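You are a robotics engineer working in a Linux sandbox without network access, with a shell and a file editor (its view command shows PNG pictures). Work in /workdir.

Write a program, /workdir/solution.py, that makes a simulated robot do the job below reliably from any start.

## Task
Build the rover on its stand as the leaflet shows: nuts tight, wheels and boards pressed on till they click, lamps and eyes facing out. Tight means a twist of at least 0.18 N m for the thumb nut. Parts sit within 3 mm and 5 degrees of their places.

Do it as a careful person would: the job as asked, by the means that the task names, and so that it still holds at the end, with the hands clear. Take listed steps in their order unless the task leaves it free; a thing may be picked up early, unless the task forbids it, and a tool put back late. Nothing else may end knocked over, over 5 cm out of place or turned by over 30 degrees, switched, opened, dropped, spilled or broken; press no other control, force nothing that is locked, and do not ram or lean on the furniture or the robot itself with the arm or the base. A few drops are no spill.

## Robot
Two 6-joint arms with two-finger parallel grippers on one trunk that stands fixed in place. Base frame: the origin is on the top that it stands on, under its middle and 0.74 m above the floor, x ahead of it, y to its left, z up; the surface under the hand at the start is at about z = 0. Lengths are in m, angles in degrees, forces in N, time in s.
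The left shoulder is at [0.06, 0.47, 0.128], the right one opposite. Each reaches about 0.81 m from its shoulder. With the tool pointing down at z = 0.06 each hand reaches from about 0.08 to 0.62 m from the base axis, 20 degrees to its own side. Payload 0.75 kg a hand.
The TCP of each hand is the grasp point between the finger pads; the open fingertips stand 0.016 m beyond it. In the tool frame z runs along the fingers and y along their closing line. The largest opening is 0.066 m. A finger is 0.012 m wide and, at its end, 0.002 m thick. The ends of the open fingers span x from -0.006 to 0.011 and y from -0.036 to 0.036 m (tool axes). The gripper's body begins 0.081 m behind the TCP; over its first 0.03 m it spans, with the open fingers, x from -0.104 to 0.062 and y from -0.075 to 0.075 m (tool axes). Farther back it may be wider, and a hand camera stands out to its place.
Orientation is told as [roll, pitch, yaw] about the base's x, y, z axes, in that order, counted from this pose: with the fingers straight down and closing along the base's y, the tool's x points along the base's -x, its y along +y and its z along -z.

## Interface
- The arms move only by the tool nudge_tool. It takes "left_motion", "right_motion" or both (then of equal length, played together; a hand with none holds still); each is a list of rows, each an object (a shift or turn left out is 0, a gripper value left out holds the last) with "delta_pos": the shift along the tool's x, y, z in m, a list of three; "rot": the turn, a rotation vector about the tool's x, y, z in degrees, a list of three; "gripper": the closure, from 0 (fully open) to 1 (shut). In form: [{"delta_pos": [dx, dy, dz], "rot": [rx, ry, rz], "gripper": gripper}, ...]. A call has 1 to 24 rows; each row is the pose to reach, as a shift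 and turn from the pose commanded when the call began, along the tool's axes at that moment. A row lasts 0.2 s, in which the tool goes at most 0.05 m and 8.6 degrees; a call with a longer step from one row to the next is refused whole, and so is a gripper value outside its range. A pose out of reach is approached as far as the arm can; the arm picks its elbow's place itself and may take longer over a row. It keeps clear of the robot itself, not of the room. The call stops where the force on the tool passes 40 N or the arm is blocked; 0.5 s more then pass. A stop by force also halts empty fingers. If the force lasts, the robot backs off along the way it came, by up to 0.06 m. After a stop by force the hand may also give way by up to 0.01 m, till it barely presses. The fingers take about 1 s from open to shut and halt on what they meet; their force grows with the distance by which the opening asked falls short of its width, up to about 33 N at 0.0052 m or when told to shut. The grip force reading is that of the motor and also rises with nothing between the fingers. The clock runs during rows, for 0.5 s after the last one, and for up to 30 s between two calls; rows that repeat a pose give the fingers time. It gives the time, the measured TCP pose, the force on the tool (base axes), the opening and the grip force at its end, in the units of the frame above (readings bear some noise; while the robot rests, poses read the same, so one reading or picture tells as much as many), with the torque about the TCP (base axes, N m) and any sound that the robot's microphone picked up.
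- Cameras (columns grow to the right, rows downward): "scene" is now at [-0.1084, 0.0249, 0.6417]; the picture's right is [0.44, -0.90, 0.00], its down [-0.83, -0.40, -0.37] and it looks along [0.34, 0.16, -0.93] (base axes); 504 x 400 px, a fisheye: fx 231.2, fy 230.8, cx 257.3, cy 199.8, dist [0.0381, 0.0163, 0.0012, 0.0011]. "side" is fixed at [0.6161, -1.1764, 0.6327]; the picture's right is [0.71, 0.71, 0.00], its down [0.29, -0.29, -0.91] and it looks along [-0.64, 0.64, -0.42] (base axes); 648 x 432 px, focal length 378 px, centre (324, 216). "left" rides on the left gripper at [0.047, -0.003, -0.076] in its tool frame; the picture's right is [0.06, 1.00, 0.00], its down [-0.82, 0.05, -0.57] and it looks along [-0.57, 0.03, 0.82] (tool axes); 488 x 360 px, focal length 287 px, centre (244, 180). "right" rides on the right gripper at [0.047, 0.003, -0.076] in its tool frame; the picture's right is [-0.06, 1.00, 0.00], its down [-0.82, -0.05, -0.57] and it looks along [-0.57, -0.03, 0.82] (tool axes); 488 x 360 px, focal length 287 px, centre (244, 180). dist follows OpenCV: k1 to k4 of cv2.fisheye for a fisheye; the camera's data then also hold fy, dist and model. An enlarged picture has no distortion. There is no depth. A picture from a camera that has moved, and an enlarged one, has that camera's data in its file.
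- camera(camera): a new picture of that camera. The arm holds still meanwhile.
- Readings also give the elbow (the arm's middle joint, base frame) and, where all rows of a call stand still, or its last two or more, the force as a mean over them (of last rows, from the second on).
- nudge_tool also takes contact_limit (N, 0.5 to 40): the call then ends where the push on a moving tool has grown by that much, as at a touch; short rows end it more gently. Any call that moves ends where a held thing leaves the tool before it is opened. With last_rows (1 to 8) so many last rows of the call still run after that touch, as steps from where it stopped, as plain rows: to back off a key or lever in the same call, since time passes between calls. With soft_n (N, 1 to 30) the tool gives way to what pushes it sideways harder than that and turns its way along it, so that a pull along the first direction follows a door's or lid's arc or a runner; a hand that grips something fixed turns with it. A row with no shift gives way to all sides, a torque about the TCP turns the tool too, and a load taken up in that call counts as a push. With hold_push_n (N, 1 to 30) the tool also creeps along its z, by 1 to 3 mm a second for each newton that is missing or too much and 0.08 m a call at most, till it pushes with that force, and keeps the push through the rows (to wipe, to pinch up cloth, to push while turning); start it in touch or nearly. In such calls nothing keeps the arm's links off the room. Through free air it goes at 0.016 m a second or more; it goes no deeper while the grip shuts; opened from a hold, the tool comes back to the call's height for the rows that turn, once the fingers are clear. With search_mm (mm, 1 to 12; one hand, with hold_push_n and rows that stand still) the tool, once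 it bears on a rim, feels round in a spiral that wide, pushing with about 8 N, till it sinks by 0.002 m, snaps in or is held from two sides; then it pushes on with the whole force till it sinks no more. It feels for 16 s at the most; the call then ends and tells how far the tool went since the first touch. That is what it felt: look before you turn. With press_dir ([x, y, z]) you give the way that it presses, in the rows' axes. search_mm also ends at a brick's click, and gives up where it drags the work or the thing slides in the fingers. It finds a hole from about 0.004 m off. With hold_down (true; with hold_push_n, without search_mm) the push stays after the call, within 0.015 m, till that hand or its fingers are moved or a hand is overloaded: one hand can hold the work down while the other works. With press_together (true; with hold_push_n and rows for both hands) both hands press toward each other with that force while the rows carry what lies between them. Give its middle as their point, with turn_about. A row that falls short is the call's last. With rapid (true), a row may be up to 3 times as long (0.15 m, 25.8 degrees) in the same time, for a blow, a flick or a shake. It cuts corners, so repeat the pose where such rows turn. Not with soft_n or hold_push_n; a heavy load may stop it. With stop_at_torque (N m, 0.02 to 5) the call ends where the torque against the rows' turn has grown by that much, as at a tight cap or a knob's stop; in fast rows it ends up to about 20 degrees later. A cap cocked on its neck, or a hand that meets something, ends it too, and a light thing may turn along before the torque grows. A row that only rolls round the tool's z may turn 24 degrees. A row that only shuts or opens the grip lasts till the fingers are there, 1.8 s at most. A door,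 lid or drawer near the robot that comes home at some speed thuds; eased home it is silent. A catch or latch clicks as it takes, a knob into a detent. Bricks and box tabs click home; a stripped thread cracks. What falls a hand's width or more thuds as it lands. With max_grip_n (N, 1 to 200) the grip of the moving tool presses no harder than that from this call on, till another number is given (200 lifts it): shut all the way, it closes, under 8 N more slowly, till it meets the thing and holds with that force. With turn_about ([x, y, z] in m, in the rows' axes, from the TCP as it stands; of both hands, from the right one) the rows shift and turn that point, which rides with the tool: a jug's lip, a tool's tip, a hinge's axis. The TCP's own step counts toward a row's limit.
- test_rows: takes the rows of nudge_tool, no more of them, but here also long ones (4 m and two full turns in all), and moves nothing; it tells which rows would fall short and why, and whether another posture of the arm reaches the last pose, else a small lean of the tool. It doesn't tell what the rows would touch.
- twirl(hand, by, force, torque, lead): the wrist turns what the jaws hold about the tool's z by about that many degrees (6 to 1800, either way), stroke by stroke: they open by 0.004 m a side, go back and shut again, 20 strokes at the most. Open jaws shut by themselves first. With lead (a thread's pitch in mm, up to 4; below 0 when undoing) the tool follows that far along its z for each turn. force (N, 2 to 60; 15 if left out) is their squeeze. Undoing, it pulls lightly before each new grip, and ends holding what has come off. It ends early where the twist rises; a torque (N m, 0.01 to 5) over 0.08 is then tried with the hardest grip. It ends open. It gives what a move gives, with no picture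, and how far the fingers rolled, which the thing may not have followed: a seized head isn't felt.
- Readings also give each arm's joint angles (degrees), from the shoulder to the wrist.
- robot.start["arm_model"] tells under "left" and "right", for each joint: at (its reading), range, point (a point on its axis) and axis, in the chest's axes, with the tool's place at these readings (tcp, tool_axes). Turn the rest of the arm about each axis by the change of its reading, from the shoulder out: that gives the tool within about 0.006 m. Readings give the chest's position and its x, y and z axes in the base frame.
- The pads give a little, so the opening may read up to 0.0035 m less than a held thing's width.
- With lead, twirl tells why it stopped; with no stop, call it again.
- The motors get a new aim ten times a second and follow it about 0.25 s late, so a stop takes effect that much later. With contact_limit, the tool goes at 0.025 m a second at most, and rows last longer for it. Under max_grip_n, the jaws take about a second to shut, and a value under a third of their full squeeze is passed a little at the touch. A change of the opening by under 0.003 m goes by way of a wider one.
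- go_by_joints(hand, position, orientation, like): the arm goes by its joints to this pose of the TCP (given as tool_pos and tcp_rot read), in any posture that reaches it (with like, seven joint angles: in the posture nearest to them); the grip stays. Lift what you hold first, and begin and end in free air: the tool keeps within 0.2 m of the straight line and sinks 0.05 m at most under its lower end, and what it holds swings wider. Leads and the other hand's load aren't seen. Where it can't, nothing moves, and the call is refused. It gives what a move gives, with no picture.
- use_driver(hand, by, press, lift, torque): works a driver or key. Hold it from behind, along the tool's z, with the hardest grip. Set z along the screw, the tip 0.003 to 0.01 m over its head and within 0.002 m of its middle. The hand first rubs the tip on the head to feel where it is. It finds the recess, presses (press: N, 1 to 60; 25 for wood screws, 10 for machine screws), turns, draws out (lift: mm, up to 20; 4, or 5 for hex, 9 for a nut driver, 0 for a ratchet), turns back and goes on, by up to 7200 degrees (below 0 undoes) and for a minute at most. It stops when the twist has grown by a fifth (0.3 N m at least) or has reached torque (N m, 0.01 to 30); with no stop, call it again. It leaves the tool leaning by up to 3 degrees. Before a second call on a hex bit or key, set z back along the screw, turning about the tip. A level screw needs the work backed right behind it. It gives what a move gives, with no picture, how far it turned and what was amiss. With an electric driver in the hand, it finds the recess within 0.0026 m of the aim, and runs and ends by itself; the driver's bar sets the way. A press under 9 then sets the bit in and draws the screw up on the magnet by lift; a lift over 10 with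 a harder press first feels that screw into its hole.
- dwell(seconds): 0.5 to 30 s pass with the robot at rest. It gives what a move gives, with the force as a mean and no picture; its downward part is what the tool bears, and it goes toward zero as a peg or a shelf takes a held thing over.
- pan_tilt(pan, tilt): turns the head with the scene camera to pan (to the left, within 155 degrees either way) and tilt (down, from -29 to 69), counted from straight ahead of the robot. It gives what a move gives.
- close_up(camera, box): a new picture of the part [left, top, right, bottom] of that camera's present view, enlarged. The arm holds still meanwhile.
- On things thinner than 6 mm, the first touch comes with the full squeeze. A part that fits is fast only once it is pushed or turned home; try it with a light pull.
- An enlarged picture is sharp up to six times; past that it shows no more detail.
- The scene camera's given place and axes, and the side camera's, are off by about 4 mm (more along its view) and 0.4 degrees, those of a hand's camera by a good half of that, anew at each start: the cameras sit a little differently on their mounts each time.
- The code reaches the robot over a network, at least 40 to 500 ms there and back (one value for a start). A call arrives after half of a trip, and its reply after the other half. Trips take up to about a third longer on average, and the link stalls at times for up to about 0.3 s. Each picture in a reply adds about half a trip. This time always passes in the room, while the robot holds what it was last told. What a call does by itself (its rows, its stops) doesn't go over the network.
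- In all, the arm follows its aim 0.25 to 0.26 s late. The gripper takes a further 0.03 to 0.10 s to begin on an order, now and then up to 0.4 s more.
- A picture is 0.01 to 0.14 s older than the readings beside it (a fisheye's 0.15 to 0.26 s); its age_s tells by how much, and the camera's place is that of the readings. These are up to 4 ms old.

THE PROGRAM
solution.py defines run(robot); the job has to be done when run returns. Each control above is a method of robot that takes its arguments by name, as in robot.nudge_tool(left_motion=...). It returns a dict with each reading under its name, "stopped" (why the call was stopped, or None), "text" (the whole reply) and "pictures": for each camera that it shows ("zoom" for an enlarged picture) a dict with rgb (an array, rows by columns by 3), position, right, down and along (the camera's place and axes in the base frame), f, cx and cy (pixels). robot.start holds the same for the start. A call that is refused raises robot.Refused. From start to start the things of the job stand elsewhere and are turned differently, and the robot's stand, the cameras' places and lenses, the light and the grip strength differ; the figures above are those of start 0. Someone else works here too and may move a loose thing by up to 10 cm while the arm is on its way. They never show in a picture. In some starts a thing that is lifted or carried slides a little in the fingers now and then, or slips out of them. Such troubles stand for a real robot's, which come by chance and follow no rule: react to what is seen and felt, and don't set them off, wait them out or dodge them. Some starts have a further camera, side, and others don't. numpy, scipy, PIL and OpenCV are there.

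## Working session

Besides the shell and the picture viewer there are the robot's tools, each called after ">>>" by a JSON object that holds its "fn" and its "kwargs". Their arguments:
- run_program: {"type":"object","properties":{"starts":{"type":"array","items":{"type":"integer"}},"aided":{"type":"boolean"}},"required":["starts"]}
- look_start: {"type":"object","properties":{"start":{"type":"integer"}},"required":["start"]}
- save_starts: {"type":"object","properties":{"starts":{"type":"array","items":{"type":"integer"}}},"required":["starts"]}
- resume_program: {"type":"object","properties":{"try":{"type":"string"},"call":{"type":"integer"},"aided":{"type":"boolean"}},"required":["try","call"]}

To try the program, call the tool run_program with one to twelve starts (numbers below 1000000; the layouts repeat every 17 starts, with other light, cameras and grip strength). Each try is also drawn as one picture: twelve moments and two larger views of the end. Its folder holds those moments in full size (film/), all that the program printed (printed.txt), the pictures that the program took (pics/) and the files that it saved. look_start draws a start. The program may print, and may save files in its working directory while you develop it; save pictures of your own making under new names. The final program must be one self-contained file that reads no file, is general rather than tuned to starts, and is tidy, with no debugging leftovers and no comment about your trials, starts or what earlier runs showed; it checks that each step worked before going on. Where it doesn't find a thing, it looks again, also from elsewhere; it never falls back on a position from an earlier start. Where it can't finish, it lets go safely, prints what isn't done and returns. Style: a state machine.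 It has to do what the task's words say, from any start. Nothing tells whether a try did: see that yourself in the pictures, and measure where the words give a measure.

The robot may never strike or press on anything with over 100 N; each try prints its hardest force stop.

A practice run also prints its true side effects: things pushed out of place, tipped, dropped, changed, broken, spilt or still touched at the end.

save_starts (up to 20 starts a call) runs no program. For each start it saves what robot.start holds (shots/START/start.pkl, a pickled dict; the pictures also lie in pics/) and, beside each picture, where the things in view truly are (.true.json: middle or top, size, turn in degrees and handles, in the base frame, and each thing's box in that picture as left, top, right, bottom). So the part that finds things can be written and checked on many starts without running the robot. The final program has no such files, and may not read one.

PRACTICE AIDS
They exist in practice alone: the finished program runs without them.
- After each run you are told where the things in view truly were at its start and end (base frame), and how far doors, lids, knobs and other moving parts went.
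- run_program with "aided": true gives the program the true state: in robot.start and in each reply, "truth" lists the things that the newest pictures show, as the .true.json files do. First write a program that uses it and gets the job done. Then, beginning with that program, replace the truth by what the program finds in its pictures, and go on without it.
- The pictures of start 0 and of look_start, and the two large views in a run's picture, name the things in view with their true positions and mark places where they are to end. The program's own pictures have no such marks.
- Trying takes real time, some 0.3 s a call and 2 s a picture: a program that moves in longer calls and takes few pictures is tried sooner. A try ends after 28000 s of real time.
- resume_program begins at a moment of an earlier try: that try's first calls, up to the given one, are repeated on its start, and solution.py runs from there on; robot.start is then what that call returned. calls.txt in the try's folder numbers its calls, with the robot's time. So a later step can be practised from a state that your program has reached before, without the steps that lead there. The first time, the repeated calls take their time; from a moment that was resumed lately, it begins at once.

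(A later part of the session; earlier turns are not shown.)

```bash
cd /workdir && cat src/e_arm.py
```

```text
# ---------------------------------------------------------------- the arms
# A hand's frame lies between the fingertips: y along the closing line, z up the fingers,
# x away from the hand's camera.

TCP_TO_HAND = shift(2.9, 0, 16) @ turn(y=180)


def tcp_pose(reply, side):
    axes = Rotation.from_euler('xyz', reply[side + '_tcp_rot'], degrees=True).as_matrix()
    return rigid(axes, np.multiply(reply[side + '_tool_pos'], 1e3)) @ turn(y=180)


def camera_pose(picture):
    return rigid(np.transpose([picture['right'], picture['down'], picture['along']]),
                 np.multiply(picture['position'], 1e3))


class Chain:
    """The kinematics of an arm's six joints."""

    JOINTS = [0, 1, 3, 4, 5, 6]
    LINK_KG = np.array([0, 0.8, 0.32, 0.41, 0.12, 0.65])

    def __init__(self, model, chest):
        self.at, self.limits = (np.array(model[key])[self.JOINTS] for key in ('at', 'range'))
        self.points = (np.array(model['point'])[self.JOINTS] + chest) * 1e3
        self.axes = unit(np.array(model['axis'])[self.JOINTS])
        self.hand = rigid(np.transpose(model['tool_axes']), np.add(model['tcp'], chest) * 1e3) @ TCP_TO_HAND
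        self.sense = np.sign(dot(self.axes[5], self.hand[:3, 2]))  # which way the last joint turns the hand

    def links(self, joints):
        """The hand's pose, and a point on each joint's axis with that axis."""
        pose, points, axes = np.eye(4), [], []
        for point, axis, angle in zip(self.points, self.axes, joints - self.at):
            points.append(carry(pose, point))
            axes.append(pose[:3, :3] @ axis)
            pose = pose @ pivot(point, axis * angle)
        return pose @ self.hand, np.array(points), np.array(axes)

    def forward(self, joints):
        return self.links(joints)[0]

    def jacobian(self, joints):
        """The hand's pose, and its motion along and about its own axes for a degree of each joint."""
        pose, points, axes = self.links(joints)
        rotation = pose[:3, :3]
        return pose, np.hstack([np.radians(np.cross(axes, pose[:3, 3] - points)) @ rotation, axes @ rotation]).T

    def inverse(self, goal, joints):
        for _ in range(25):
            pose, jacobian = self.jacobian(joints)
            miss = untwist(inv(pose) @ goal)
            if np.abs(miss).max() < 2e-3:
                break
            change = np.linalg.solve(jacobian.T @ jacobian + 1e-4 * np.eye(6), jacobian.T @ miss)
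            joints = joints + change / max(1, np.abs(change).max() / 25)
        return joints

    def loads(self, joints):
        """The torque of the arm's weight about each joint, in N m."""
        _, points, axes = self.links(joints)
        middles = (points + np.vstack([points[1:], points[-1:]])) / 2
        levers = np.array([self.LINK_KG[j:] @ (middles[j:] - points[j]) for j in range(6)])
        return dot(np.cross(levers, [0, 0, -9.81e-3]), axes)


class Calibration:
    """A Kalman filter for where a hand truly is: it learns each joint's offset and sag, the
    shoulder's place, and a rest that holds only near the present posture."""

    OFFSET, SAG, SHOULDER, REST = slice(0, 6), slice(6, 12), slice(12, 15), slice(15, 21)
    REST_DOUBT = np.array([1, 1, 1, 0.2, 0.2, 0.25])
    PLAY = np.array([0.15, 0.15, 0.15, 0.05, 0.05, 0.05])

    def __init__(self, kinematics, joints):
        self.chain, self.joints, self.state = kinematics, joints, np.zeros(21)
        self.state[self.SAG] = 0, 0.03, 0.2, 0, 0, 0
        self.covariance = np.diag(np.r_[[2.5] * 6, 0.01, 0.1, 0.3, 1, 1, 0.01, 6, 6, 3, self.REST_DOUBT] ** 2)

    def bend(self, joints):
        return self.state[self.OFFSET] + self.state[self.SAG] * self.chain.loads(joints)

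    def pose(self, joints):
        return (shift(*self.state[self.SHOULDER]) @ self.chain.forward(joints + self.bend(joints))
                @ twist(self.state[self.REST]))

    def inverse(self, pose, joints):
        goal = shift(*-self.state[self.SHOULDER]) @ pose @ inv(twist(self.state[self.REST]))
        bent = self.chain.inverse(goal, joints + self.bend(joints))
        return bent - self.bend(bent - self.bend(bent))

    def slopes(self, joints):
        pose, jacobian = self.chain.jacobian(joints + self.bend(joints))
        return np.hstack([jacobian, jacobian * self.chain.loads(joints),
                          np.vstack([pose[:3, :3].T, np.zeros((3, 3))]), np.eye(6)])

    def covariance_at(self, joints):
        """The covariance, grown by the way gone since the last look."""
        way = norm((joints - self.joints) * [1, 1, 1, 0.5, 0.5, 0.3])
        return self.covariance + np.diag(np.r_[np.zeros(15), self.REST_DOUBT ** 2 * (1 - np.exp(-way / 20))])

    def doubt(self, joints):
        slopes = self.slopes(joints)
        return np.sqrt(np.diag(slopes @ self.covariance_at(joints) @ slopes.T))

    def unsettle(self, point, place, angle):
        """Allow for the site being off by about `place`, and turned about `point` by about `angle`."""
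        ways = np.zeros((3, 21))
        ways[:2, self.SHOULDER] = place * np.eye(2, 3)
        ways[2, 0] = angle
        ways[2, self.SHOULDER] = np.radians(angle) * np.cross(self.chain.axes[0], self.chain.points[0] - point)
        self.covariance = self.covariance + ways.T @ ways

    def learn(self, joints, seen, covariance):
        before, self.covariance, self.joints = self.state, self.covariance_at(joints), joints
        for _ in range(3):
            slopes = self.slopes(self.joints)
            miss = untwist(inv(self.pose(self.joints)) @ seen) + slopes @ (self.state - before)
            gain = self.covariance @ slopes.T @ np.linalg.inv(
                slopes @ self.covariance @ slopes.T + covariance + np.diag(self.PLAY ** 2))
            self.state = before + gain @ miss
        self.covariance = (np.eye(21) - gain @ slopes) @ self.covariance


class Trouble(Exception):
    """Something did not work out."""


class Stopped(Trouble):
    """A move ended early."""


class Link:
    """Calls the robot and keeps the sounds that it tells of."""

    def __init__(self, robot):
        self.robot, self.start, self.sounds = robot, robot.start, []

    def call(self, control, **arguments):
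        try:
            reply = getattr(self.robot, control)(**arguments)
        except self.robot.Refused as refusal:
            raise Trouble(f'{control} was refused: {refusal}') from refusal
        self.sounds += re.findall(r'\w+', ' '.join(re.findall(r'heard: (.*)', reply['text'])))
        return reply


class Arm:
    """Moves a hand to true poses, leading each joint by what weight and friction hold back."""

    OPEN = 66.0
    LEAST_ELBOW_BEND = 27.0
    WALL_Y = 548.0  # the left elbow must stay short of the wall
    MAST_BERTH = 160.0  # how far a swinging hand keeps from the head's mast

    def __init__(self, link, side):
        self.link, self.side, start = link, side, link.start
        self.chain = Chain(start['arm_model'][side], start['chest position'])
        self.joints = np.array(start[side + '_joint angles'])[Chain.JOINTS]
        self.calibration, self.sites, self.site = Calibration(self.chain, self.joints), {}, None
        self.hand = Body(side + ' hand', shape=GRIPPER_BODY)
        mount = inv(tcp_pose(start, side) @ TCP_TO_HAND) @ camera_pose(start['pictures'][side])
        self.camera = Body(side, self.hand, mount)
        self.pads = Body('pads', self.hand)  # what a held part rides on
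        self.fingers = [Body('finger', self.hand, shape=finger_shape(s)) for s in (1, -1)]
        self.home = shift(340, np.sign(self.chain.points[0, 1]) * 380, 190)  # out of the head's view
        self.aim, self.trim, self.known = self.joints, np.zeros(6), set()
        self.note(start)

    def note(self, reply):
        """Take in the readings of a reply."""
        self.reply = reply
        rounded = np.array(reply[self.side + '_joint angles'])[Chain.JOINTS]
        pose, jacobian = self.chain.jacobian(rounded)
        weights = 1 / np.array([0.12, 0.12, 0.12, 0.04, 0.04, 0.04])
        miss, jacobian = untwist(inv(pose) @ tcp_pose(reply, self.side) @ TCP_TO_HAND) * weights, jacobian.T * weights
        self.joints = rounded + np.linalg.solve(jacobian @ jacobian.T + np.eye(6) / 0.04 ** 2, jacobian @ miss)
        self.hand.pose = self.calibration.pose(self.joints)
        self.set_opening(reply[self.side + '_gripper_width'] * 1e3)

    def work_at(self, site):
        """From now on, reckon the hand's pose against this tray or stand."""
        if site not in self.sites:
            self.sites[site] = copy.copy(self.calibration)
            self.sites[site].unsettle(site.pose[:3, 3], 3, 1)
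        self.site, self.calibration = site, self.sites[site]
        self.note(self.reply)

    def set_opening(self, opening):
        self.opening = opening
        for finger, s in zip(self.fingers, (1, -1)):
            finger.local = shift(y=s * opening / 2)

    def reset_aim(self):
        """Give the motors a known aim at the present pose, unless that is too near the robot's body."""
        self.aim = self.joints + self.drag(self.joints)[0]
        tcp = self.chain.forward(self.aim) @ inv(TCP_TO_HAND) @ turn(y=180)
        with suppress(Trouble):
            self.note(self.link.call(
                'go_by_joints', hand=self.side, position=(tcp[:3, 3] / 1e3).tolist(),
                orientation=Rotation.from_matrix(tcp[:3, :3]).as_euler('xyz', degrees=True).tolist(),
                like=list(self.reply[self.side + '_joint angles'])))

    # Postures

    def distance(self, pose):
        """How far a pose is from the shoulder, and a little more while the arm is parked."""
        return norm((pose[:3, 3] - self.chain.points[0])[:2]) + 100 * self.is_parked()

    def is_parked(self):
        return norm((self.hand.pose - self.home)[:3, 3]) < 60

    def posture(self, pose):
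        """The joint readings, elbow up, that put the hand at a pose."""
        out = pose[:3, 3] - self.chain.points[0]
        seed = np.array([np.degrees(np.arctan2(out[1], out[0])) * self.chain.axes[0, 2], 0, 100, 0, 80, 0])
        seed[5] = heading(inv(self.chain.forward(seed)) @ pose) * self.chain.sense
        joints = self.calibration.inverse(pose, seed)
        return np.r_[joints[:5], wrap(joints[5])]

    def strain(self, joints, pose):
        """1 where a pose stretches the arm or bends its wrist too far, -1 where its elbow nears the wall."""
        if (joints[2] < self.LEAST_ELBOW_BEND or joints[4] > self.chain.limits[4, 1] - 3
                or norm((self.calibration.pose(joints) - pose)[:3, 3]) > 1):
            return 1
        return -int(self.chain.links(joints + self.calibration.bend(joints))[1][2, 1] > self.WALL_Y)

    def reaches(self, pose, spare=4.0):
        joints, limits = self.posture(pose), self.chain.limits
        return not self.strain(joints, pose) and bool(np.all((joints > limits[:, 0] + spare) & (joints < limits[:, 1] - spare)))

    def may_pass(self, poses):
        """Whether the robot would let the hand be aimed through these poses."""
        text = self.link.call('test_rows', **{self.side + '_motion': self.rows(poses)})['text']
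        return 'fall short' not in text or ('another posture' in text and "robot's body" not in text)

    def clears_body(self, pose):
        """Whether the robot would let the hand go to a pose, with a little to spare."""
        joints, parked = self.posture(pose), self.posture(self.home)
        turning = [self.chain.forward(np.r_[parked[:5], angle]) for angle in np.linspace(self.aim[5], joints[5], 4)]
        offsets = (0, 0, 60), *product((-3.5, 3.5), (-3.5, 3.5), [-2])
        return self.may_pass(turning + [shift(*offset) @ self.chain.forward(joints) for offset in offsets])

    def leaned(self, pose):
        """The pose, leaned about the fingertips as far as it takes to ease the arm."""
        across = np.cross([0, 0, 1], unit((self.chain.points[0] - pose[:3, 3]) * [1, 1, 0]))
        for _ in range(20):
            strain = self.strain(self.posture(pose), pose)
            if not strain:
                break
            pose = pivot(pose[:3, 3], across * 3 * strain) @ pose
        return pose

    def line(self, joints, goal):
        """Postures along the straight line from a posture to a pose."""
        first = self.calibration.pose(joints)
        way, postures = untwist(inv(first) @ goal), [joints]
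        for share in np.linspace(0, 1, 2 + int(np.abs(way).max() / 6))[1:]:
            postures.append(self.calibration.inverse(first @ twist(way * share), postures[-1]))
        return postures

    def swing(self, joints, goal):
        """Postures along a level arc from a posture to a pose; a long one goes wide round the mast."""
        first, last, postures = self.calibration.pose(joints), self.posture(goal), []
        berth = self.MAST_BERTH * (norm(untwist(inv(first) @ goal) * [1, 1, 0, 1, 1, 2]) > 60)
        for between, height in zip(np.linspace(joints, last, 9), np.linspace(first[2, 3], goal[2, 3], 9)):
            pose = self.calibration.pose(between)
            outward = unit(pose[:2, 3]) * max(0, berth - norm(pose[:2, 3]))
            postures.append(self.calibration.inverse(self.leaned(shift(*outward, height - pose[2, 3]) @ pose), between))
        return postures + [last]

    def paced(self, postures, step):
        """One posture for each row: at most `step` mm apart, and closer at both ends."""
        poses = [self.chain.forward(joints) for joints in postures]
        ways = np.array([untwist(inv(a) @ b) for a, b in zip(poses, poses[1:])])
        gone = np.r_[0, np.cumsum(np.maximum(np.linalg.norm(ways[:, :3], axis=1),
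                                             np.linalg.norm(ways[:, 3:], axis=1) * max(1, step / 7.2)))]
        for count in range(1, 400):
            ramp = np.minimum(np.arange(count), 8)
            steps = np.minimum(step, np.minimum(4 * 2.5 ** ramp, 1.5 * 2.5 ** ramp[::-1]))
            if steps.sum() >= gone[-1]:
                break
        marks = np.cumsum(steps) / steps.sum() * gone[-1]
        return list(np.transpose([np.interp(marks, gone, column) for column in np.transpose(postures)]))

    # Aims

    def drag(self, joints):
        """The middle and the half width of the range in which each motor's aim leaves its joint at rest."""
        loads = self.chain.loads(joints)
        return (self.trim - 0.11 * loads - [0, 0.24, 0, 0, 0, 0],
                0.07 * np.abs(loads) + [0.1, 0.28, 0.1, 0.12, 0.15, 0.1])

    def rows(self, poses):
        """Poses as rows from the present aim. Their turns go on past half a turn."""
        back, rows, rot = TCP_TO_HAND @ inv(self.chain.forward(self.aim)), [], np.zeros(3)
        for pose in poses:
            move, short_way = np.split(untwist(back @ pose @ inv(TCP_TO_HAND)), 2)
            long_way = short_way - 360 * unit(short_way)
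            rot = long_way if norm(long_way - rot) < norm(short_way - rot) else short_way
            rows.append({'delta_pos': (move / 1e3).tolist(), 'rot': rot.tolist()})
        return rows

    def send(self, aims, opening=None, **options):
        """Give the motors these aims, one for each row."""
        queue, before, pace = [], self.aim, 3 if options.get('rapid') else 1
        for aim in aims:
            way = untwist(inv(self.chain.forward(before)) @ self.chain.forward(aim))
            queue += list(np.linspace(before, aim, 2 + int(max(norm(way[:3]) / 44, norm(way[3:]) / 8.2) / pace))[1:])
            before = aim
        for first in range(0, len(queue), 24):
            batch = queue[first:first + 24]
            rows = self.rows([self.chain.forward(aim) for aim in batch])
            if opening is not None:
                rows[0]['gripper'] = float(np.clip(1 - opening / self.OPEN, 0, 1))
            self.note(self.link.call('nudge_tool', **{self.side + '_motion': rows}, **options))
            self.aim = batch[-1]
            if self.reply['stopped'] or re.search('commanded pose|out of reach', self.reply['text']):
                self.aim = self.joints
                raise Stopped(self.reply['stopped'] or 'out of reach')

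    def follow(self, postures, opening=None, **options):
        """Go through postures, one for each row."""
        aims, before = [], self.joints
        lead = self.aim - self.joints - self.drag(self.joints)[0]
        for joints in postures:
            middle, friction = self.drag(joints)
            lead, before = np.clip(np.clip(lead, -friction, friction) + 8 * (joints - before), -friction, friction), joints
            aims.append(joints + middle + lead)
        self.send(aims, opening, **options)

    # Moves

    def move(self, goal, step=20.0, opening=None, free=True, **options):
        """Go straight to a pose. What a move through free air misses trims the next."""
        postures = self.paced(self.line(self.joints, goal), step)
        self.follow(postures, opening, **options)
        if free:
            self.trim = np.clip(0.9 * self.trim + 0.35 * (postures[-1] - self.joints), -0.5, 0.5)

    def travel(self, goal, height, opening=None):
        """Rise to a height, swing over, and come down to a pose."""
        here = self.hand.pose
        postures = self.line(self.joints, self.leaned(shift(z=max(0, height - here[2, 3])) @ here))
        postures += self.swing(postures[-1], self.leaned(shift(z=max(0, height - goal[2, 3])) @ goal))
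        postures += self.line(postures[-1], self.leaned(goal))
        self.trim = self.trim / 2
        self.follow(self.paced(postures, 36), opening)

    def wiggle(self, goal, way, radius):
        """Circle round a pose, across a way, and end in its middle."""
        first = unit(np.cross(way, [0.3, 0.5, 0.8]))
        postures = [self.joints]
        for row in range(1, 23):
            out = np.cos(row) * first + np.sin(row) * np.cross(way, first)
            postures.append(self.calibration.inverse(shift(*radius * np.sin(np.pi * row / 22) * out) @ goal, postures[-1]))
        self.follow(postures[1:])

    def settle(self, goal, across, along, way=(0, 0, 1), tries=6):
        """Move to a pose again and again till the hand is near enough, across and along a way."""
        for _ in range(tries):
            miss = goal[:3, 3] - self.hand.pose[:3, 3]
            turned = norm(untwist(inv(goal) @ self.hand.pose)[3:])
            if norm(np.cross(miss, way)) < across and abs(dot(miss, way)) < along and turned < 0.8:
                break
            self.move(goal, 2)

    def relax(self):
        """Take off any push."""
        self.send(np.linspace(self.aim, self.joints + self.drag(self.joints)[0], 3)[1:])

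    def grip(self, opening, **options):
        self.send([self.aim] * 2, opening, **options)

    # The wrist. Its angles count anticlockwise as seen from above.

    def wrist(self, joints):
        return self.chain.sense * joints[5]

    def rolled(self, wrist):
        """The present aim with the wrist at an angle."""
        return np.r_[self.aim[:5], self.chain.sense * wrist]

    def roll(self, wrist, opening, **options):
        """Set the opening, then turn the wrist alone to an angle."""
        aims = np.linspace(self.aim, self.rolled(wrist), 2 + int(abs(wrist - self.wrist(self.aim)) / 23))
        self.send(aims, opening, rapid=True, **options)

    def farthest_roll(self, most):
        """The angle to which the wrist can go, by up to `most`, before the hand nears the head's mast."""
        wrist, nearer = self.wrist(self.aim), shift(*-6 * unit(self.hand.pose[:2, 3]))
        for by in most * np.array([1, 0.8, 0.6, 0.4]):
            if self.may_pass([nearer @ self.chain.forward(self.rolled(wrist + angle)) for angle in np.linspace(0, by, 21)[1:]]):
                return wrist + by
        return wrist + 0.2 * most

    def twist(self):
        """The torque that the wrist bears beyond its friction, from its motor and from its lag, in N m."""
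        return (self.reply[self.side + '_wrist_torque'][2] + 0.125 * self.wrist(self.joints - self.aim)) / 2 - 0.06
```

```bash
cd /workdir && cat src/f_bench.py
```

```text
# ---------------------------------------------------------------- the bench

FLAT = np.array([1, 1, 0, 0, 0, 1.0])  # the ways in which a resting thing can move


@dataclass
class Guess:
    """Where a part may be: `rise` higher than thought and turned by `nod` about y, give or take `doubt` along
    and about each axis. To be believed, a guess has to meet more of the part's edges by the share `handicap`."""

    doubt: tuple
    handicap: float = 0.0
    rise: float = 0.0
    nod: float = 0.0


UNMOVED = (Guess((0.7, 0.7, 0.1, 0.1, 0.1, 1)),)
RESTING = Guess((2, 2, 0.3, 0.2, 0.2, 3)), Guess((5, 5, 0.5, 1, 1, 10), 0.1)
FALLEN = Guess((4, 4, 0.5, 1, 1, 8)), Guess((4, 4, 5, 12, 12, 8), 0.15)
GRIPPED = Guess((0.7, 0.4, 0.15, 0.3, 0.7, 0.7)), Guess((2.5, 0.5, 0.5, 1, 1, 1), 0.1)
SEATED = (*UNMOVED, *(Guess((3, 3, 3, 6, 6, 6), 0.13, rise) for rise in (0, 4)))
PERCHED = (*UNMOVED, *(Guess((3, 3, 3, 6, 6, 6), 0.03, rise) for rise in (0, 4)))
CARRIED = (Guess((0.12, 0.3, 0.5, 0.3, 0.8, 0.5)),
           *(Guess((0.2, 0.3, 1.2, 0.3, 0.8, 0.5), 0.05, rise) for rise in (-1.5, -3.5, -6)),
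           *(Guess((0.2, 0.3, 1.5, 0.3, 0.8, 0.5), 0.12, rise) for rise in (2.5, 6, 11, 16)),
           Guess((2.5, 0.5, 2, 1, 0.8, 1), 0.12),
           *(Guess((2, 0.5, 2, 1, 8, 1), 0.3, nod=nod) for nod in (-12, 12)))


def fisheye_pixel(picture, point):
    x, y, z = carry(inv(camera_pose(picture)), point)
    angle = np.arctan2(np.hypot(x, y), z)
    radius = angle * (1 + picture['dist'] @ angle ** np.array([2, 4, 6, 8])) / np.hypot(x, y)
    return np.array([picture['cx'] + picture['f'] * radius * x, picture['cy'] + picture['fy'] * radius * y])


def grid(x, y, z, pitch):
    xs, ys = np.meshgrid(np.arange(*x, float(pitch)), np.arange(*y, float(pitch)), indexing='ij')
    return np.stack([xs, ys, np.full_like(xs, z)], axis=-1)


def grown(mask, by):
    return cv2.dilate(mask.astype(np.uint8), np.ones((2 * by + 1,) * 2, np.uint8)) > 0


def tints(image):
    """Brightness and two colour differences, which count for more."""
    return image.astype(np.float32) @ np.array([[0.33, 1, 0.75], [0.33, -1, 0.75], [0.33, 0, -1.5]], np.float32)


class Chart:
    """The pictures taken from the place of the first, drawn as a map of a level plane."""

    def __init__(self, views, x, y, height, pitch):
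        self.eye, self.height, self.pitch = views[0].camera.pose[:3, 3], height, pitch
        self.points = grid(x, y, height, pitch)
        self.image, best = np.zeros(self.points.shape) + WOOD, np.full(self.points.shape[:2], np.inf)
        for view in views:
            pixels = view.project(self.points)[0]
            off_centre = np.abs(pixels - view.centre).max(-1)
            better = view.contains(pixels, 0) & (off_centre < best) & (norm(view.camera.pose[:3, 3] - self.eye) < 5)
            blurred = cv2.GaussianBlur(view.smooth, (0, 0), 0.4 * pitch)
            self.image[better], best[better] = view.sample(pixels, blurred)[better], off_centre[better]

    def paint(self, bodies, points):
        """Which points of the plane the bodies cover, and with what colour."""
        _, which, _, colour = cast(bodies, self.eye, unit(points.reshape(-1, 3) - self.eye))
        return (which >= 0).reshape(points.shape[:2]), np.nan_to_num(colour, nan=120).reshape(points.shape)

    def blank(self, bodies):
        """Paint things that are already found out of the map."""
        inside = grown(self.paint(bodies, self.points)[0], 2)
        ring = grown(inside, 4) & ~inside
        if ring.any():
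            self.image[inside] = np.median(self.image[ring], axis=0)

    def match(self, bodies, ground, reach):
        """How much the bodies look like the map at best, and the shift within `reach` that takes them there."""
        corners = np.vstack([body.corners for body in bodies]) - self.eye
        corners = self.eye + corners * (self.height - self.eye[2]) / corners[:, 2:]
        points = grid(*zip(corners.min(0)[:2] - 4 * self.pitch, corners.max(0)[:2] + 4 * self.pitch), self.height, self.pitch)
        points = points[:len(self.points), :self.points.shape[1]]
        covered, colour = self.paint(bodies, points)
        portrait = cv2.GaussianBlur(tints(np.where(covered[..., None], colour, ground)), (0, 0), 0.7)
        score = cv2.matchTemplate(tints(self.image), portrait, cv2.TM_CCOEFF_NORMED, mask=grown(covered, 3).astype(np.uint8))
        shifts = self.points[:len(score), :score.shape[1]] - points[0, 0]
        score = np.where((score < 1) & (np.linalg.norm(shifts, axis=-1) < reach), score, -1)
        return score.max(), shift(*shifts.reshape(-1, 3)[score.argmax()])


class Bench:
    """What stands where, as the cameras tell it."""

    AREA = (-140, 420), (-520, 520)
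    LOOSE = 'chassis', 'left motor', 'right motor', 'deck'  # they carry other parts, and have play in their seats

    def __init__(self, link, arms):
        self.link, self.arms = link, arms
        self.table = Body('table', shape=Shape(Solid((-200, 600), (-600, 600), (-200, 0), WOOD, weight=0), spacing=50))
        self.head = Body('scene')
        self.stand = Body('stand', shape=stand_shape())
        self.trays, self.parts = [], []
        for name, (shape, parts) in PACKING.items():
            self.trays.append(Body(name, shape=shape))
            self.parts += [Body(key, self.trays[-1], place, form) for key, (form, place) in parts.items()]
        self.sites = [*self.trays, self.stand]
        self.things = [*self.sites, *self.parts]
        self.scene = [self.table, *self.things]
        self.named = {thing.name: thing for thing in self.things}

    def group(self, base):
        return [thing for thing in self.things if thing.rides_on(base)]

    def site_of(self, thing):
        return next(site for site in self.sites if thing.rides_on(site))

    def site_near(self, point):
        return min(self.sites, key=lambda site: site.shape.distance(carry(inv(site.pose), [point]), 1e3))

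    def packed(self, part):
        """Where a part lay in its tray."""
        return next(self.named[tray].pose @ parts[part.name][1] for tray, (_, parts) in PACKING.items() if part.name in parts)

    def top(self, site):
        return max(thing.corners[:, 2].max() for thing in self.group(site))

    def ground(self, spot):
        """The height of the table or of a tray's floor."""
        return TRAY_FLOOR * any(tray.shape.distance(carry(inv(tray.pose), [[*spot, 1]]), 1) < 0 for tray in self.trays)

    # How far a step has got

    def seat(self, step):
        return self.named[step.base].pose @ step.seat

    def way(self, step):
        return self.named[step.base].pose[:3, :3] @ step.way

    def short(self, step):
        """How far the part still has to go."""
        return dot((self.seat(step) - self.named[step.part].pose)[:3, 3], self.way(step))

    def is_within(self, step, short):
        """Whether the part is in line with its seat, turned as it should be, and at most this far short of it."""
        seat, pose, way = self.seat(step), self.named[step.part].pose, self.way(step)
        turns = np.array([untwist(pose @ like @ inv(seat))[3:] for like in step.likes])
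        turned = np.linalg.norm(np.cross(turns, way) if step.is_round else turns, axis=1).min()
        return turned < 4 and norm(np.cross((pose - seat)[:3, 3], way)) < 2.5 and -2 < self.short(step) < short

    def is_entered(self, step):
        return self.is_within(step, max(2.5, step.entry - 2.5))

    def is_home(self, step):
        return self.is_within(step, 2)

    # From the head

    def overview(self, points=((120, 270, 0), (120, 0, 0), (120, -270, 0))):
        """Enlarged pictures from the head around points, and the head's pose as it is told."""
        wide = self.link.call('camera', camera='scene')['pictures']['scene']
        views = []
        for point in points:
            middle = np.clip(fisheye_pixel(wide, point), 66, np.array(wide['rgb'].shape[1::-1]) - 66)
            box = [int(v) for v in (*(middle - 66), *(middle + 66))]
            picture = self.link.call('close_up', camera='scene', box=box)['pictures']['zoom']
            views.append(View(picture, Body('zoom', self.head, inv(camera_pose(wide)) @ camera_pose(picture))))
        return views, camera_pose(wide)

    def sweep(self, site, chart, reach, most):
        """Shift a site within `reach`, and turn it by up to `most`, to where it looks most like the map."""
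        for angles in np.arange(-most, most, 9), np.arange(-6, 7, 2):
            first, tried = site.pose, []
            for angle in angles:
                site.pose = first @ turn(z=angle)
                score, move = chart.match(self.group(site), WOOD, reach)
                tried.append((score, move @ site.pose))
            site.pose, reach = max(tried, key=itemgetter(0))[1], 30

    def survey(self):
        """Find both trays and the stand. Tells whether all three are sure."""
        views, self.head.pose = self.overview()
        chart = Chart(views, *self.AREA, 8, 4)
        for site in self.sites:
            site.pose = shift(*np.mean(self.AREA, axis=1))
            self.sweep(site, chart, np.inf, 90 if site is self.stand else 180)
            chart.blank(self.group(site))
            Fit(views, self.group(site), [self.table, *self.group(site)], {site: FLAT * 5}, (8, 4))
        free = {self.head: [4, 4, 6, 0.4, 0.4, 0.4], **{site: FLAT * 50 for site in self.sites}}
        fit = Fit(views, self.things, self.scene, free, (5, 3))
        return all(fit.match(self.group(site))[0] > 0.45 for site in self.sites)

    def refind(self, site):
        """See whether a tray or the stand has been moved. The last millimetres are left to the hands."""
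        chart, before = Chart(self.overview()[0], *self.AREA, 8, 4), site.pose
        for other in self.sites:
            if other is not site:
                chart.blank(self.group(other))
        self.sweep(site, chart, 160, 63)
        fit = self.locate(self.overview([site.middle])[0], self.group(site), site, FLAT * 5,
                          [np.eye(4), inv(site.pose) @ before], 10)
        moved = fit.match()[0] > 0.45 and norm(untwist(inv(before) @ site.pose)) > 4
        if not moved:
            site.pose = before
        for arm in self.arms:
            if site in arm.sites:
                arm.sites[site].unsettle(site.pose[:3, 3], 3, 1)
                arm.known.discard(site)

    # From a hand

    def views(self, arm, part=None):
        """A picture from a hand's camera, and an enlarged one of a small part."""
        wide = self.link.call('camera', camera=arm.side)['pictures'][arm.side]
        views = [View(wide, arm.camera, arm.fingers)]
        if part is not None and part.shape.size < LARGE:
            size = 2 * views[0].centre + 1
            half = size / (5.2 if part.shape.size < 45 else 3.8)
            middle = np.clip(views[0].project(part.middle)[0], half, size - half)
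            box = [int(v) for v in (*(middle - half), *(middle + half))]
            picture = self.link.call('close_up', camera=arm.side, box=box)['pictures']['zoom']
            views.append(View(picture, Body('zoom', arm.camera, inv(camera_pose(wide)) @ camera_pose(picture)), arm.fingers))
        return views

    def locate(self, views, bodies, mover, doubt, offsets=(np.eye(4),), slide=0):
        """Fit `mover` from each offset in turn till one is good, and keep the best."""
        first, wide, tried = mover.local, [view for view in views if view.f < 1.5 * views[0].f], []
        for offset in offsets:
            mover.local = first @ offset
            fit = Fit(wide, bodies, self.scene, {mover: doubt}, (12, 6, 4) if slide > 20 else (6, 4), slide)
            tried.append((fit.match()[0], mover.local))
            if tried[-1][0] > 0.72:
                break
        mover.local = max(tried, key=itemgetter(0))[1]
        return Fit(views, bodies, self.scene, {mover: doubt}, (5, 3))

    def locate_part(self, views, part, guesses):
        """Correct where a part is, with what rides on it, by the best of the guesses. Their doubts hold
        for the pads that hold the part, or else for level axes through its middle. Gives the share of
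        its edges that were met, less the handicap."""
        base = mover = part.parent
        if all(base is not arm.pads for arm in self.arms):
            mover = Body('middle', local=shift(*part.middle))
        part.attach(mover)
        first, best = mover.pose, (-1, mover.pose)
        for guess in guesses:
            if best[0] < 0.98 - guess.handicap:
                mover.pose = shift(z=guess.rise) @ first @ turn(y=guess.nod)
                slide = (0, 8, 22)[np.searchsorted([0.5, 2], max(guess.doubt[:3]))]
                share = self.locate(views, self.group(part), mover, guess.doubt, slide=slide).match()[0]
                best = max(best, (share - guess.handicap, mover.pose), key=itemgetter(0))
        share, mover.pose = best
        part.attach(base)
        return share

    def locate_hand(self, arm, views, but=None):
        """Correct where a hand is from what its camera sees of its site. Gives the share of the
        site's edges that were met; one part may be left out of that."""
        doubt = 1.3 * arm.calibration.doubt(arm.joints) + [0.3, 0.3, 0.1, 0.03, 0.03, 0.1]
        offsets = [twist(doubt * [0, 0, up, 0, 0, about]) for up in (0, 0.6, -0.6) for about in (0, 0.8, -0.8)]
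        sure, group = doubt[:3].max() < 1.5, self.group(arm.site)
        fit = self.locate(views, group, arm.hand, doubt, offsets[:1] if sure else offsets,
                          0 if sure else np.clip(4 * doubt[:3].max(), 10, 50))
        if arm.site is self.stand and fit.match()[0] > 0.4:
            play = {part: FLAT * 0.25 for part in group if part.name in self.LOOSE and part is not but}
            fit = Fit(views, group, self.scene, {arm.hand: doubt, **play}, (5, 3))
        share, seen = fit.match([thing for thing in group if not thing.rides_on(but)])
        share = max(share, fit.match()[0])
        if share > 0.5:
            arm.calibration.learn(arm.joints, arm.hand.pose, 2 * fit.covariance[:6, :6])
        arm.note(arm.reply)
        return share if seen > 40 else 1.0

    def locate_camera(self, arm):
        """Correct how a camera sits on its hand from the open fingers. Tells whether they were seen."""
        arm.set_opening(Arm.OPEN + 0.15)
        views = self.views(arm, Body('gap', arm.hand, shape=Shape(Solid(span(5), span(Arm.OPEN / 2), span(5), ANY))))
        Fit(views[:1], arm.fingers, [], {arm.camera: [3, 3, 3, 0.01, 0.01, 0.2]}, (14, 8, 4), slide=20)
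        return Fit(views, arm.fingers, [], {arm.camera: [3, 3, 3, 0.05, 0.05, 0.2]}, (6, 4, 3)).match()[0] > 0.6

    # Lost parts

    def candidates(self, part, views, centre, radius, pitch, before):
        """Scored poses in which a part may lie within a radius of a point, the likeliest first.
        It is a little likelier to stand upright, and to be turned as in the pose `before`."""
        reach = radius + 0.75 * part.shape.size
        chart = Chart(views, span(min(reach, 330), centre[0]), span(reach, centre[1]), centre[2], pitch)
        others = [thing for thing in self.scene if not thing.rides_on(part)]
        for other in self.parts:
            if other is not part and (not other.rides_on(self.stand) or other.shape.size == part.shape.size):
                chart.blank([other])
        found = []
        for rest in part.shape.resting_poses():
            rough = []
            for angle, ground in product(range(0, 360, 12), (GREY, WOOD)):
                part.pose = turn(z=heading(before) + angle) @ rest
                part.pose = shift(*centre - part.middle) @ part.pose
                score, move = chart.match([part], ground, radius)
                rough.append((score + 0.02 * (angle == 0), move @ part.pose))
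            for score, pose in distinct(rough, part.shape, 12, 50)[:5]:
                part.pose = pose
                ray = unit(part.middle - chart.eye)
                ground = chart.eye[2] + ray[2] * min(cast(others, chart.eye, ray[None])[0][0], -chart.eye[2] / ray[2])
                ground = ground if ground > 15 else self.ground(part.middle[:2])
                part.pose = shift(*ray * (ground + carry(rest, part.shape.middle)[2] - part.middle[2]) / ray[2]) @ pose
                share = self.locate_part(views, part, FALLEN)
                seen = sum(Edges(view, [part], self.scene).weight.sum() for view in views)
                odds = 1 + 0.05 * (lean(part.pose) < 30) + 0.07 * (norm(untwist(inv(before) @ part.pose)[3:]) < 50)
                found.append((share * np.sqrt(max(score, 0)) * (seen / 100) ** 0.2 * odds, part.pose))
        return distinct(found, part.shape, 20, 360)

    # Room

    def room(self, arm, pose, opening, but=None):
        """The room that a hand would have at a pose, leaving out a part and what rides on it."""
        pieces = [(arm.hand.shape, pose)]
        pieces += [(finger.shape, pose @ shift(y=s * opening / 2)) for finger, s in zip(arm.fingers, (1, -1))]
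        return min(thing.shape.gap(shape, inv(thing.pose) @ place)
                   for thing in self.scene if not thing.rides_on(but) for shape, place in pieces)

    def is_free(self, part, pose):
        """Whether a part could be set down at a pose."""
        return all(thing.shape.gap(part.shape, inv(thing.pose) @ shift(z=3) @ pose) > 2.5
                   for thing in self.things if thing is not part)

    def hang(self, arm, pose):
        """How far below the fingertips the hand or what it holds would reach at a pose, with some to spare."""
        held = [thing for thing in (arm.hand, *self.things) if thing.rides_on(arm.hand)]
        lowest = min(carry(pose @ inv(arm.hand.pose), thing.corners)[:, 2].min() - 0.1 * thing.shape.size for thing in held)
        return max(0, pose[2, 3] - lowest)

    def travel_height(self, arm, goal):
        """How high the fingertips must go to pass over all things on the way to a pose."""
        way = np.linspace(arm.hand.pose[:2, 3], goal[:2, 3], 12)
        tops = [thing.corners[:, 2].max() for thing in self.things if not thing.rides_on(arm.hand)
                and np.linalg.norm(way[:, None] - thing.corners[:, :2], axis=-1).min() < 130]
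        return max(tops, default=0) + max(self.hang(arm, arm.hand.pose), self.hang(arm, goal)) + 20


def distinct(scored, shape, apart, turned):
    """Scored poses of a shape, best first, without those that are much like a better one."""
    kept = []
    for score, pose in sorted(scored, key=itemgetter(0), reverse=True):
        if all(norm(carry(pose - other, shape.middle)) > apart or norm(untwist(inv(other) @ pose)[3:]) > turned
               for _, other in kept):
            kept.append((score, pose))
    return kept
```

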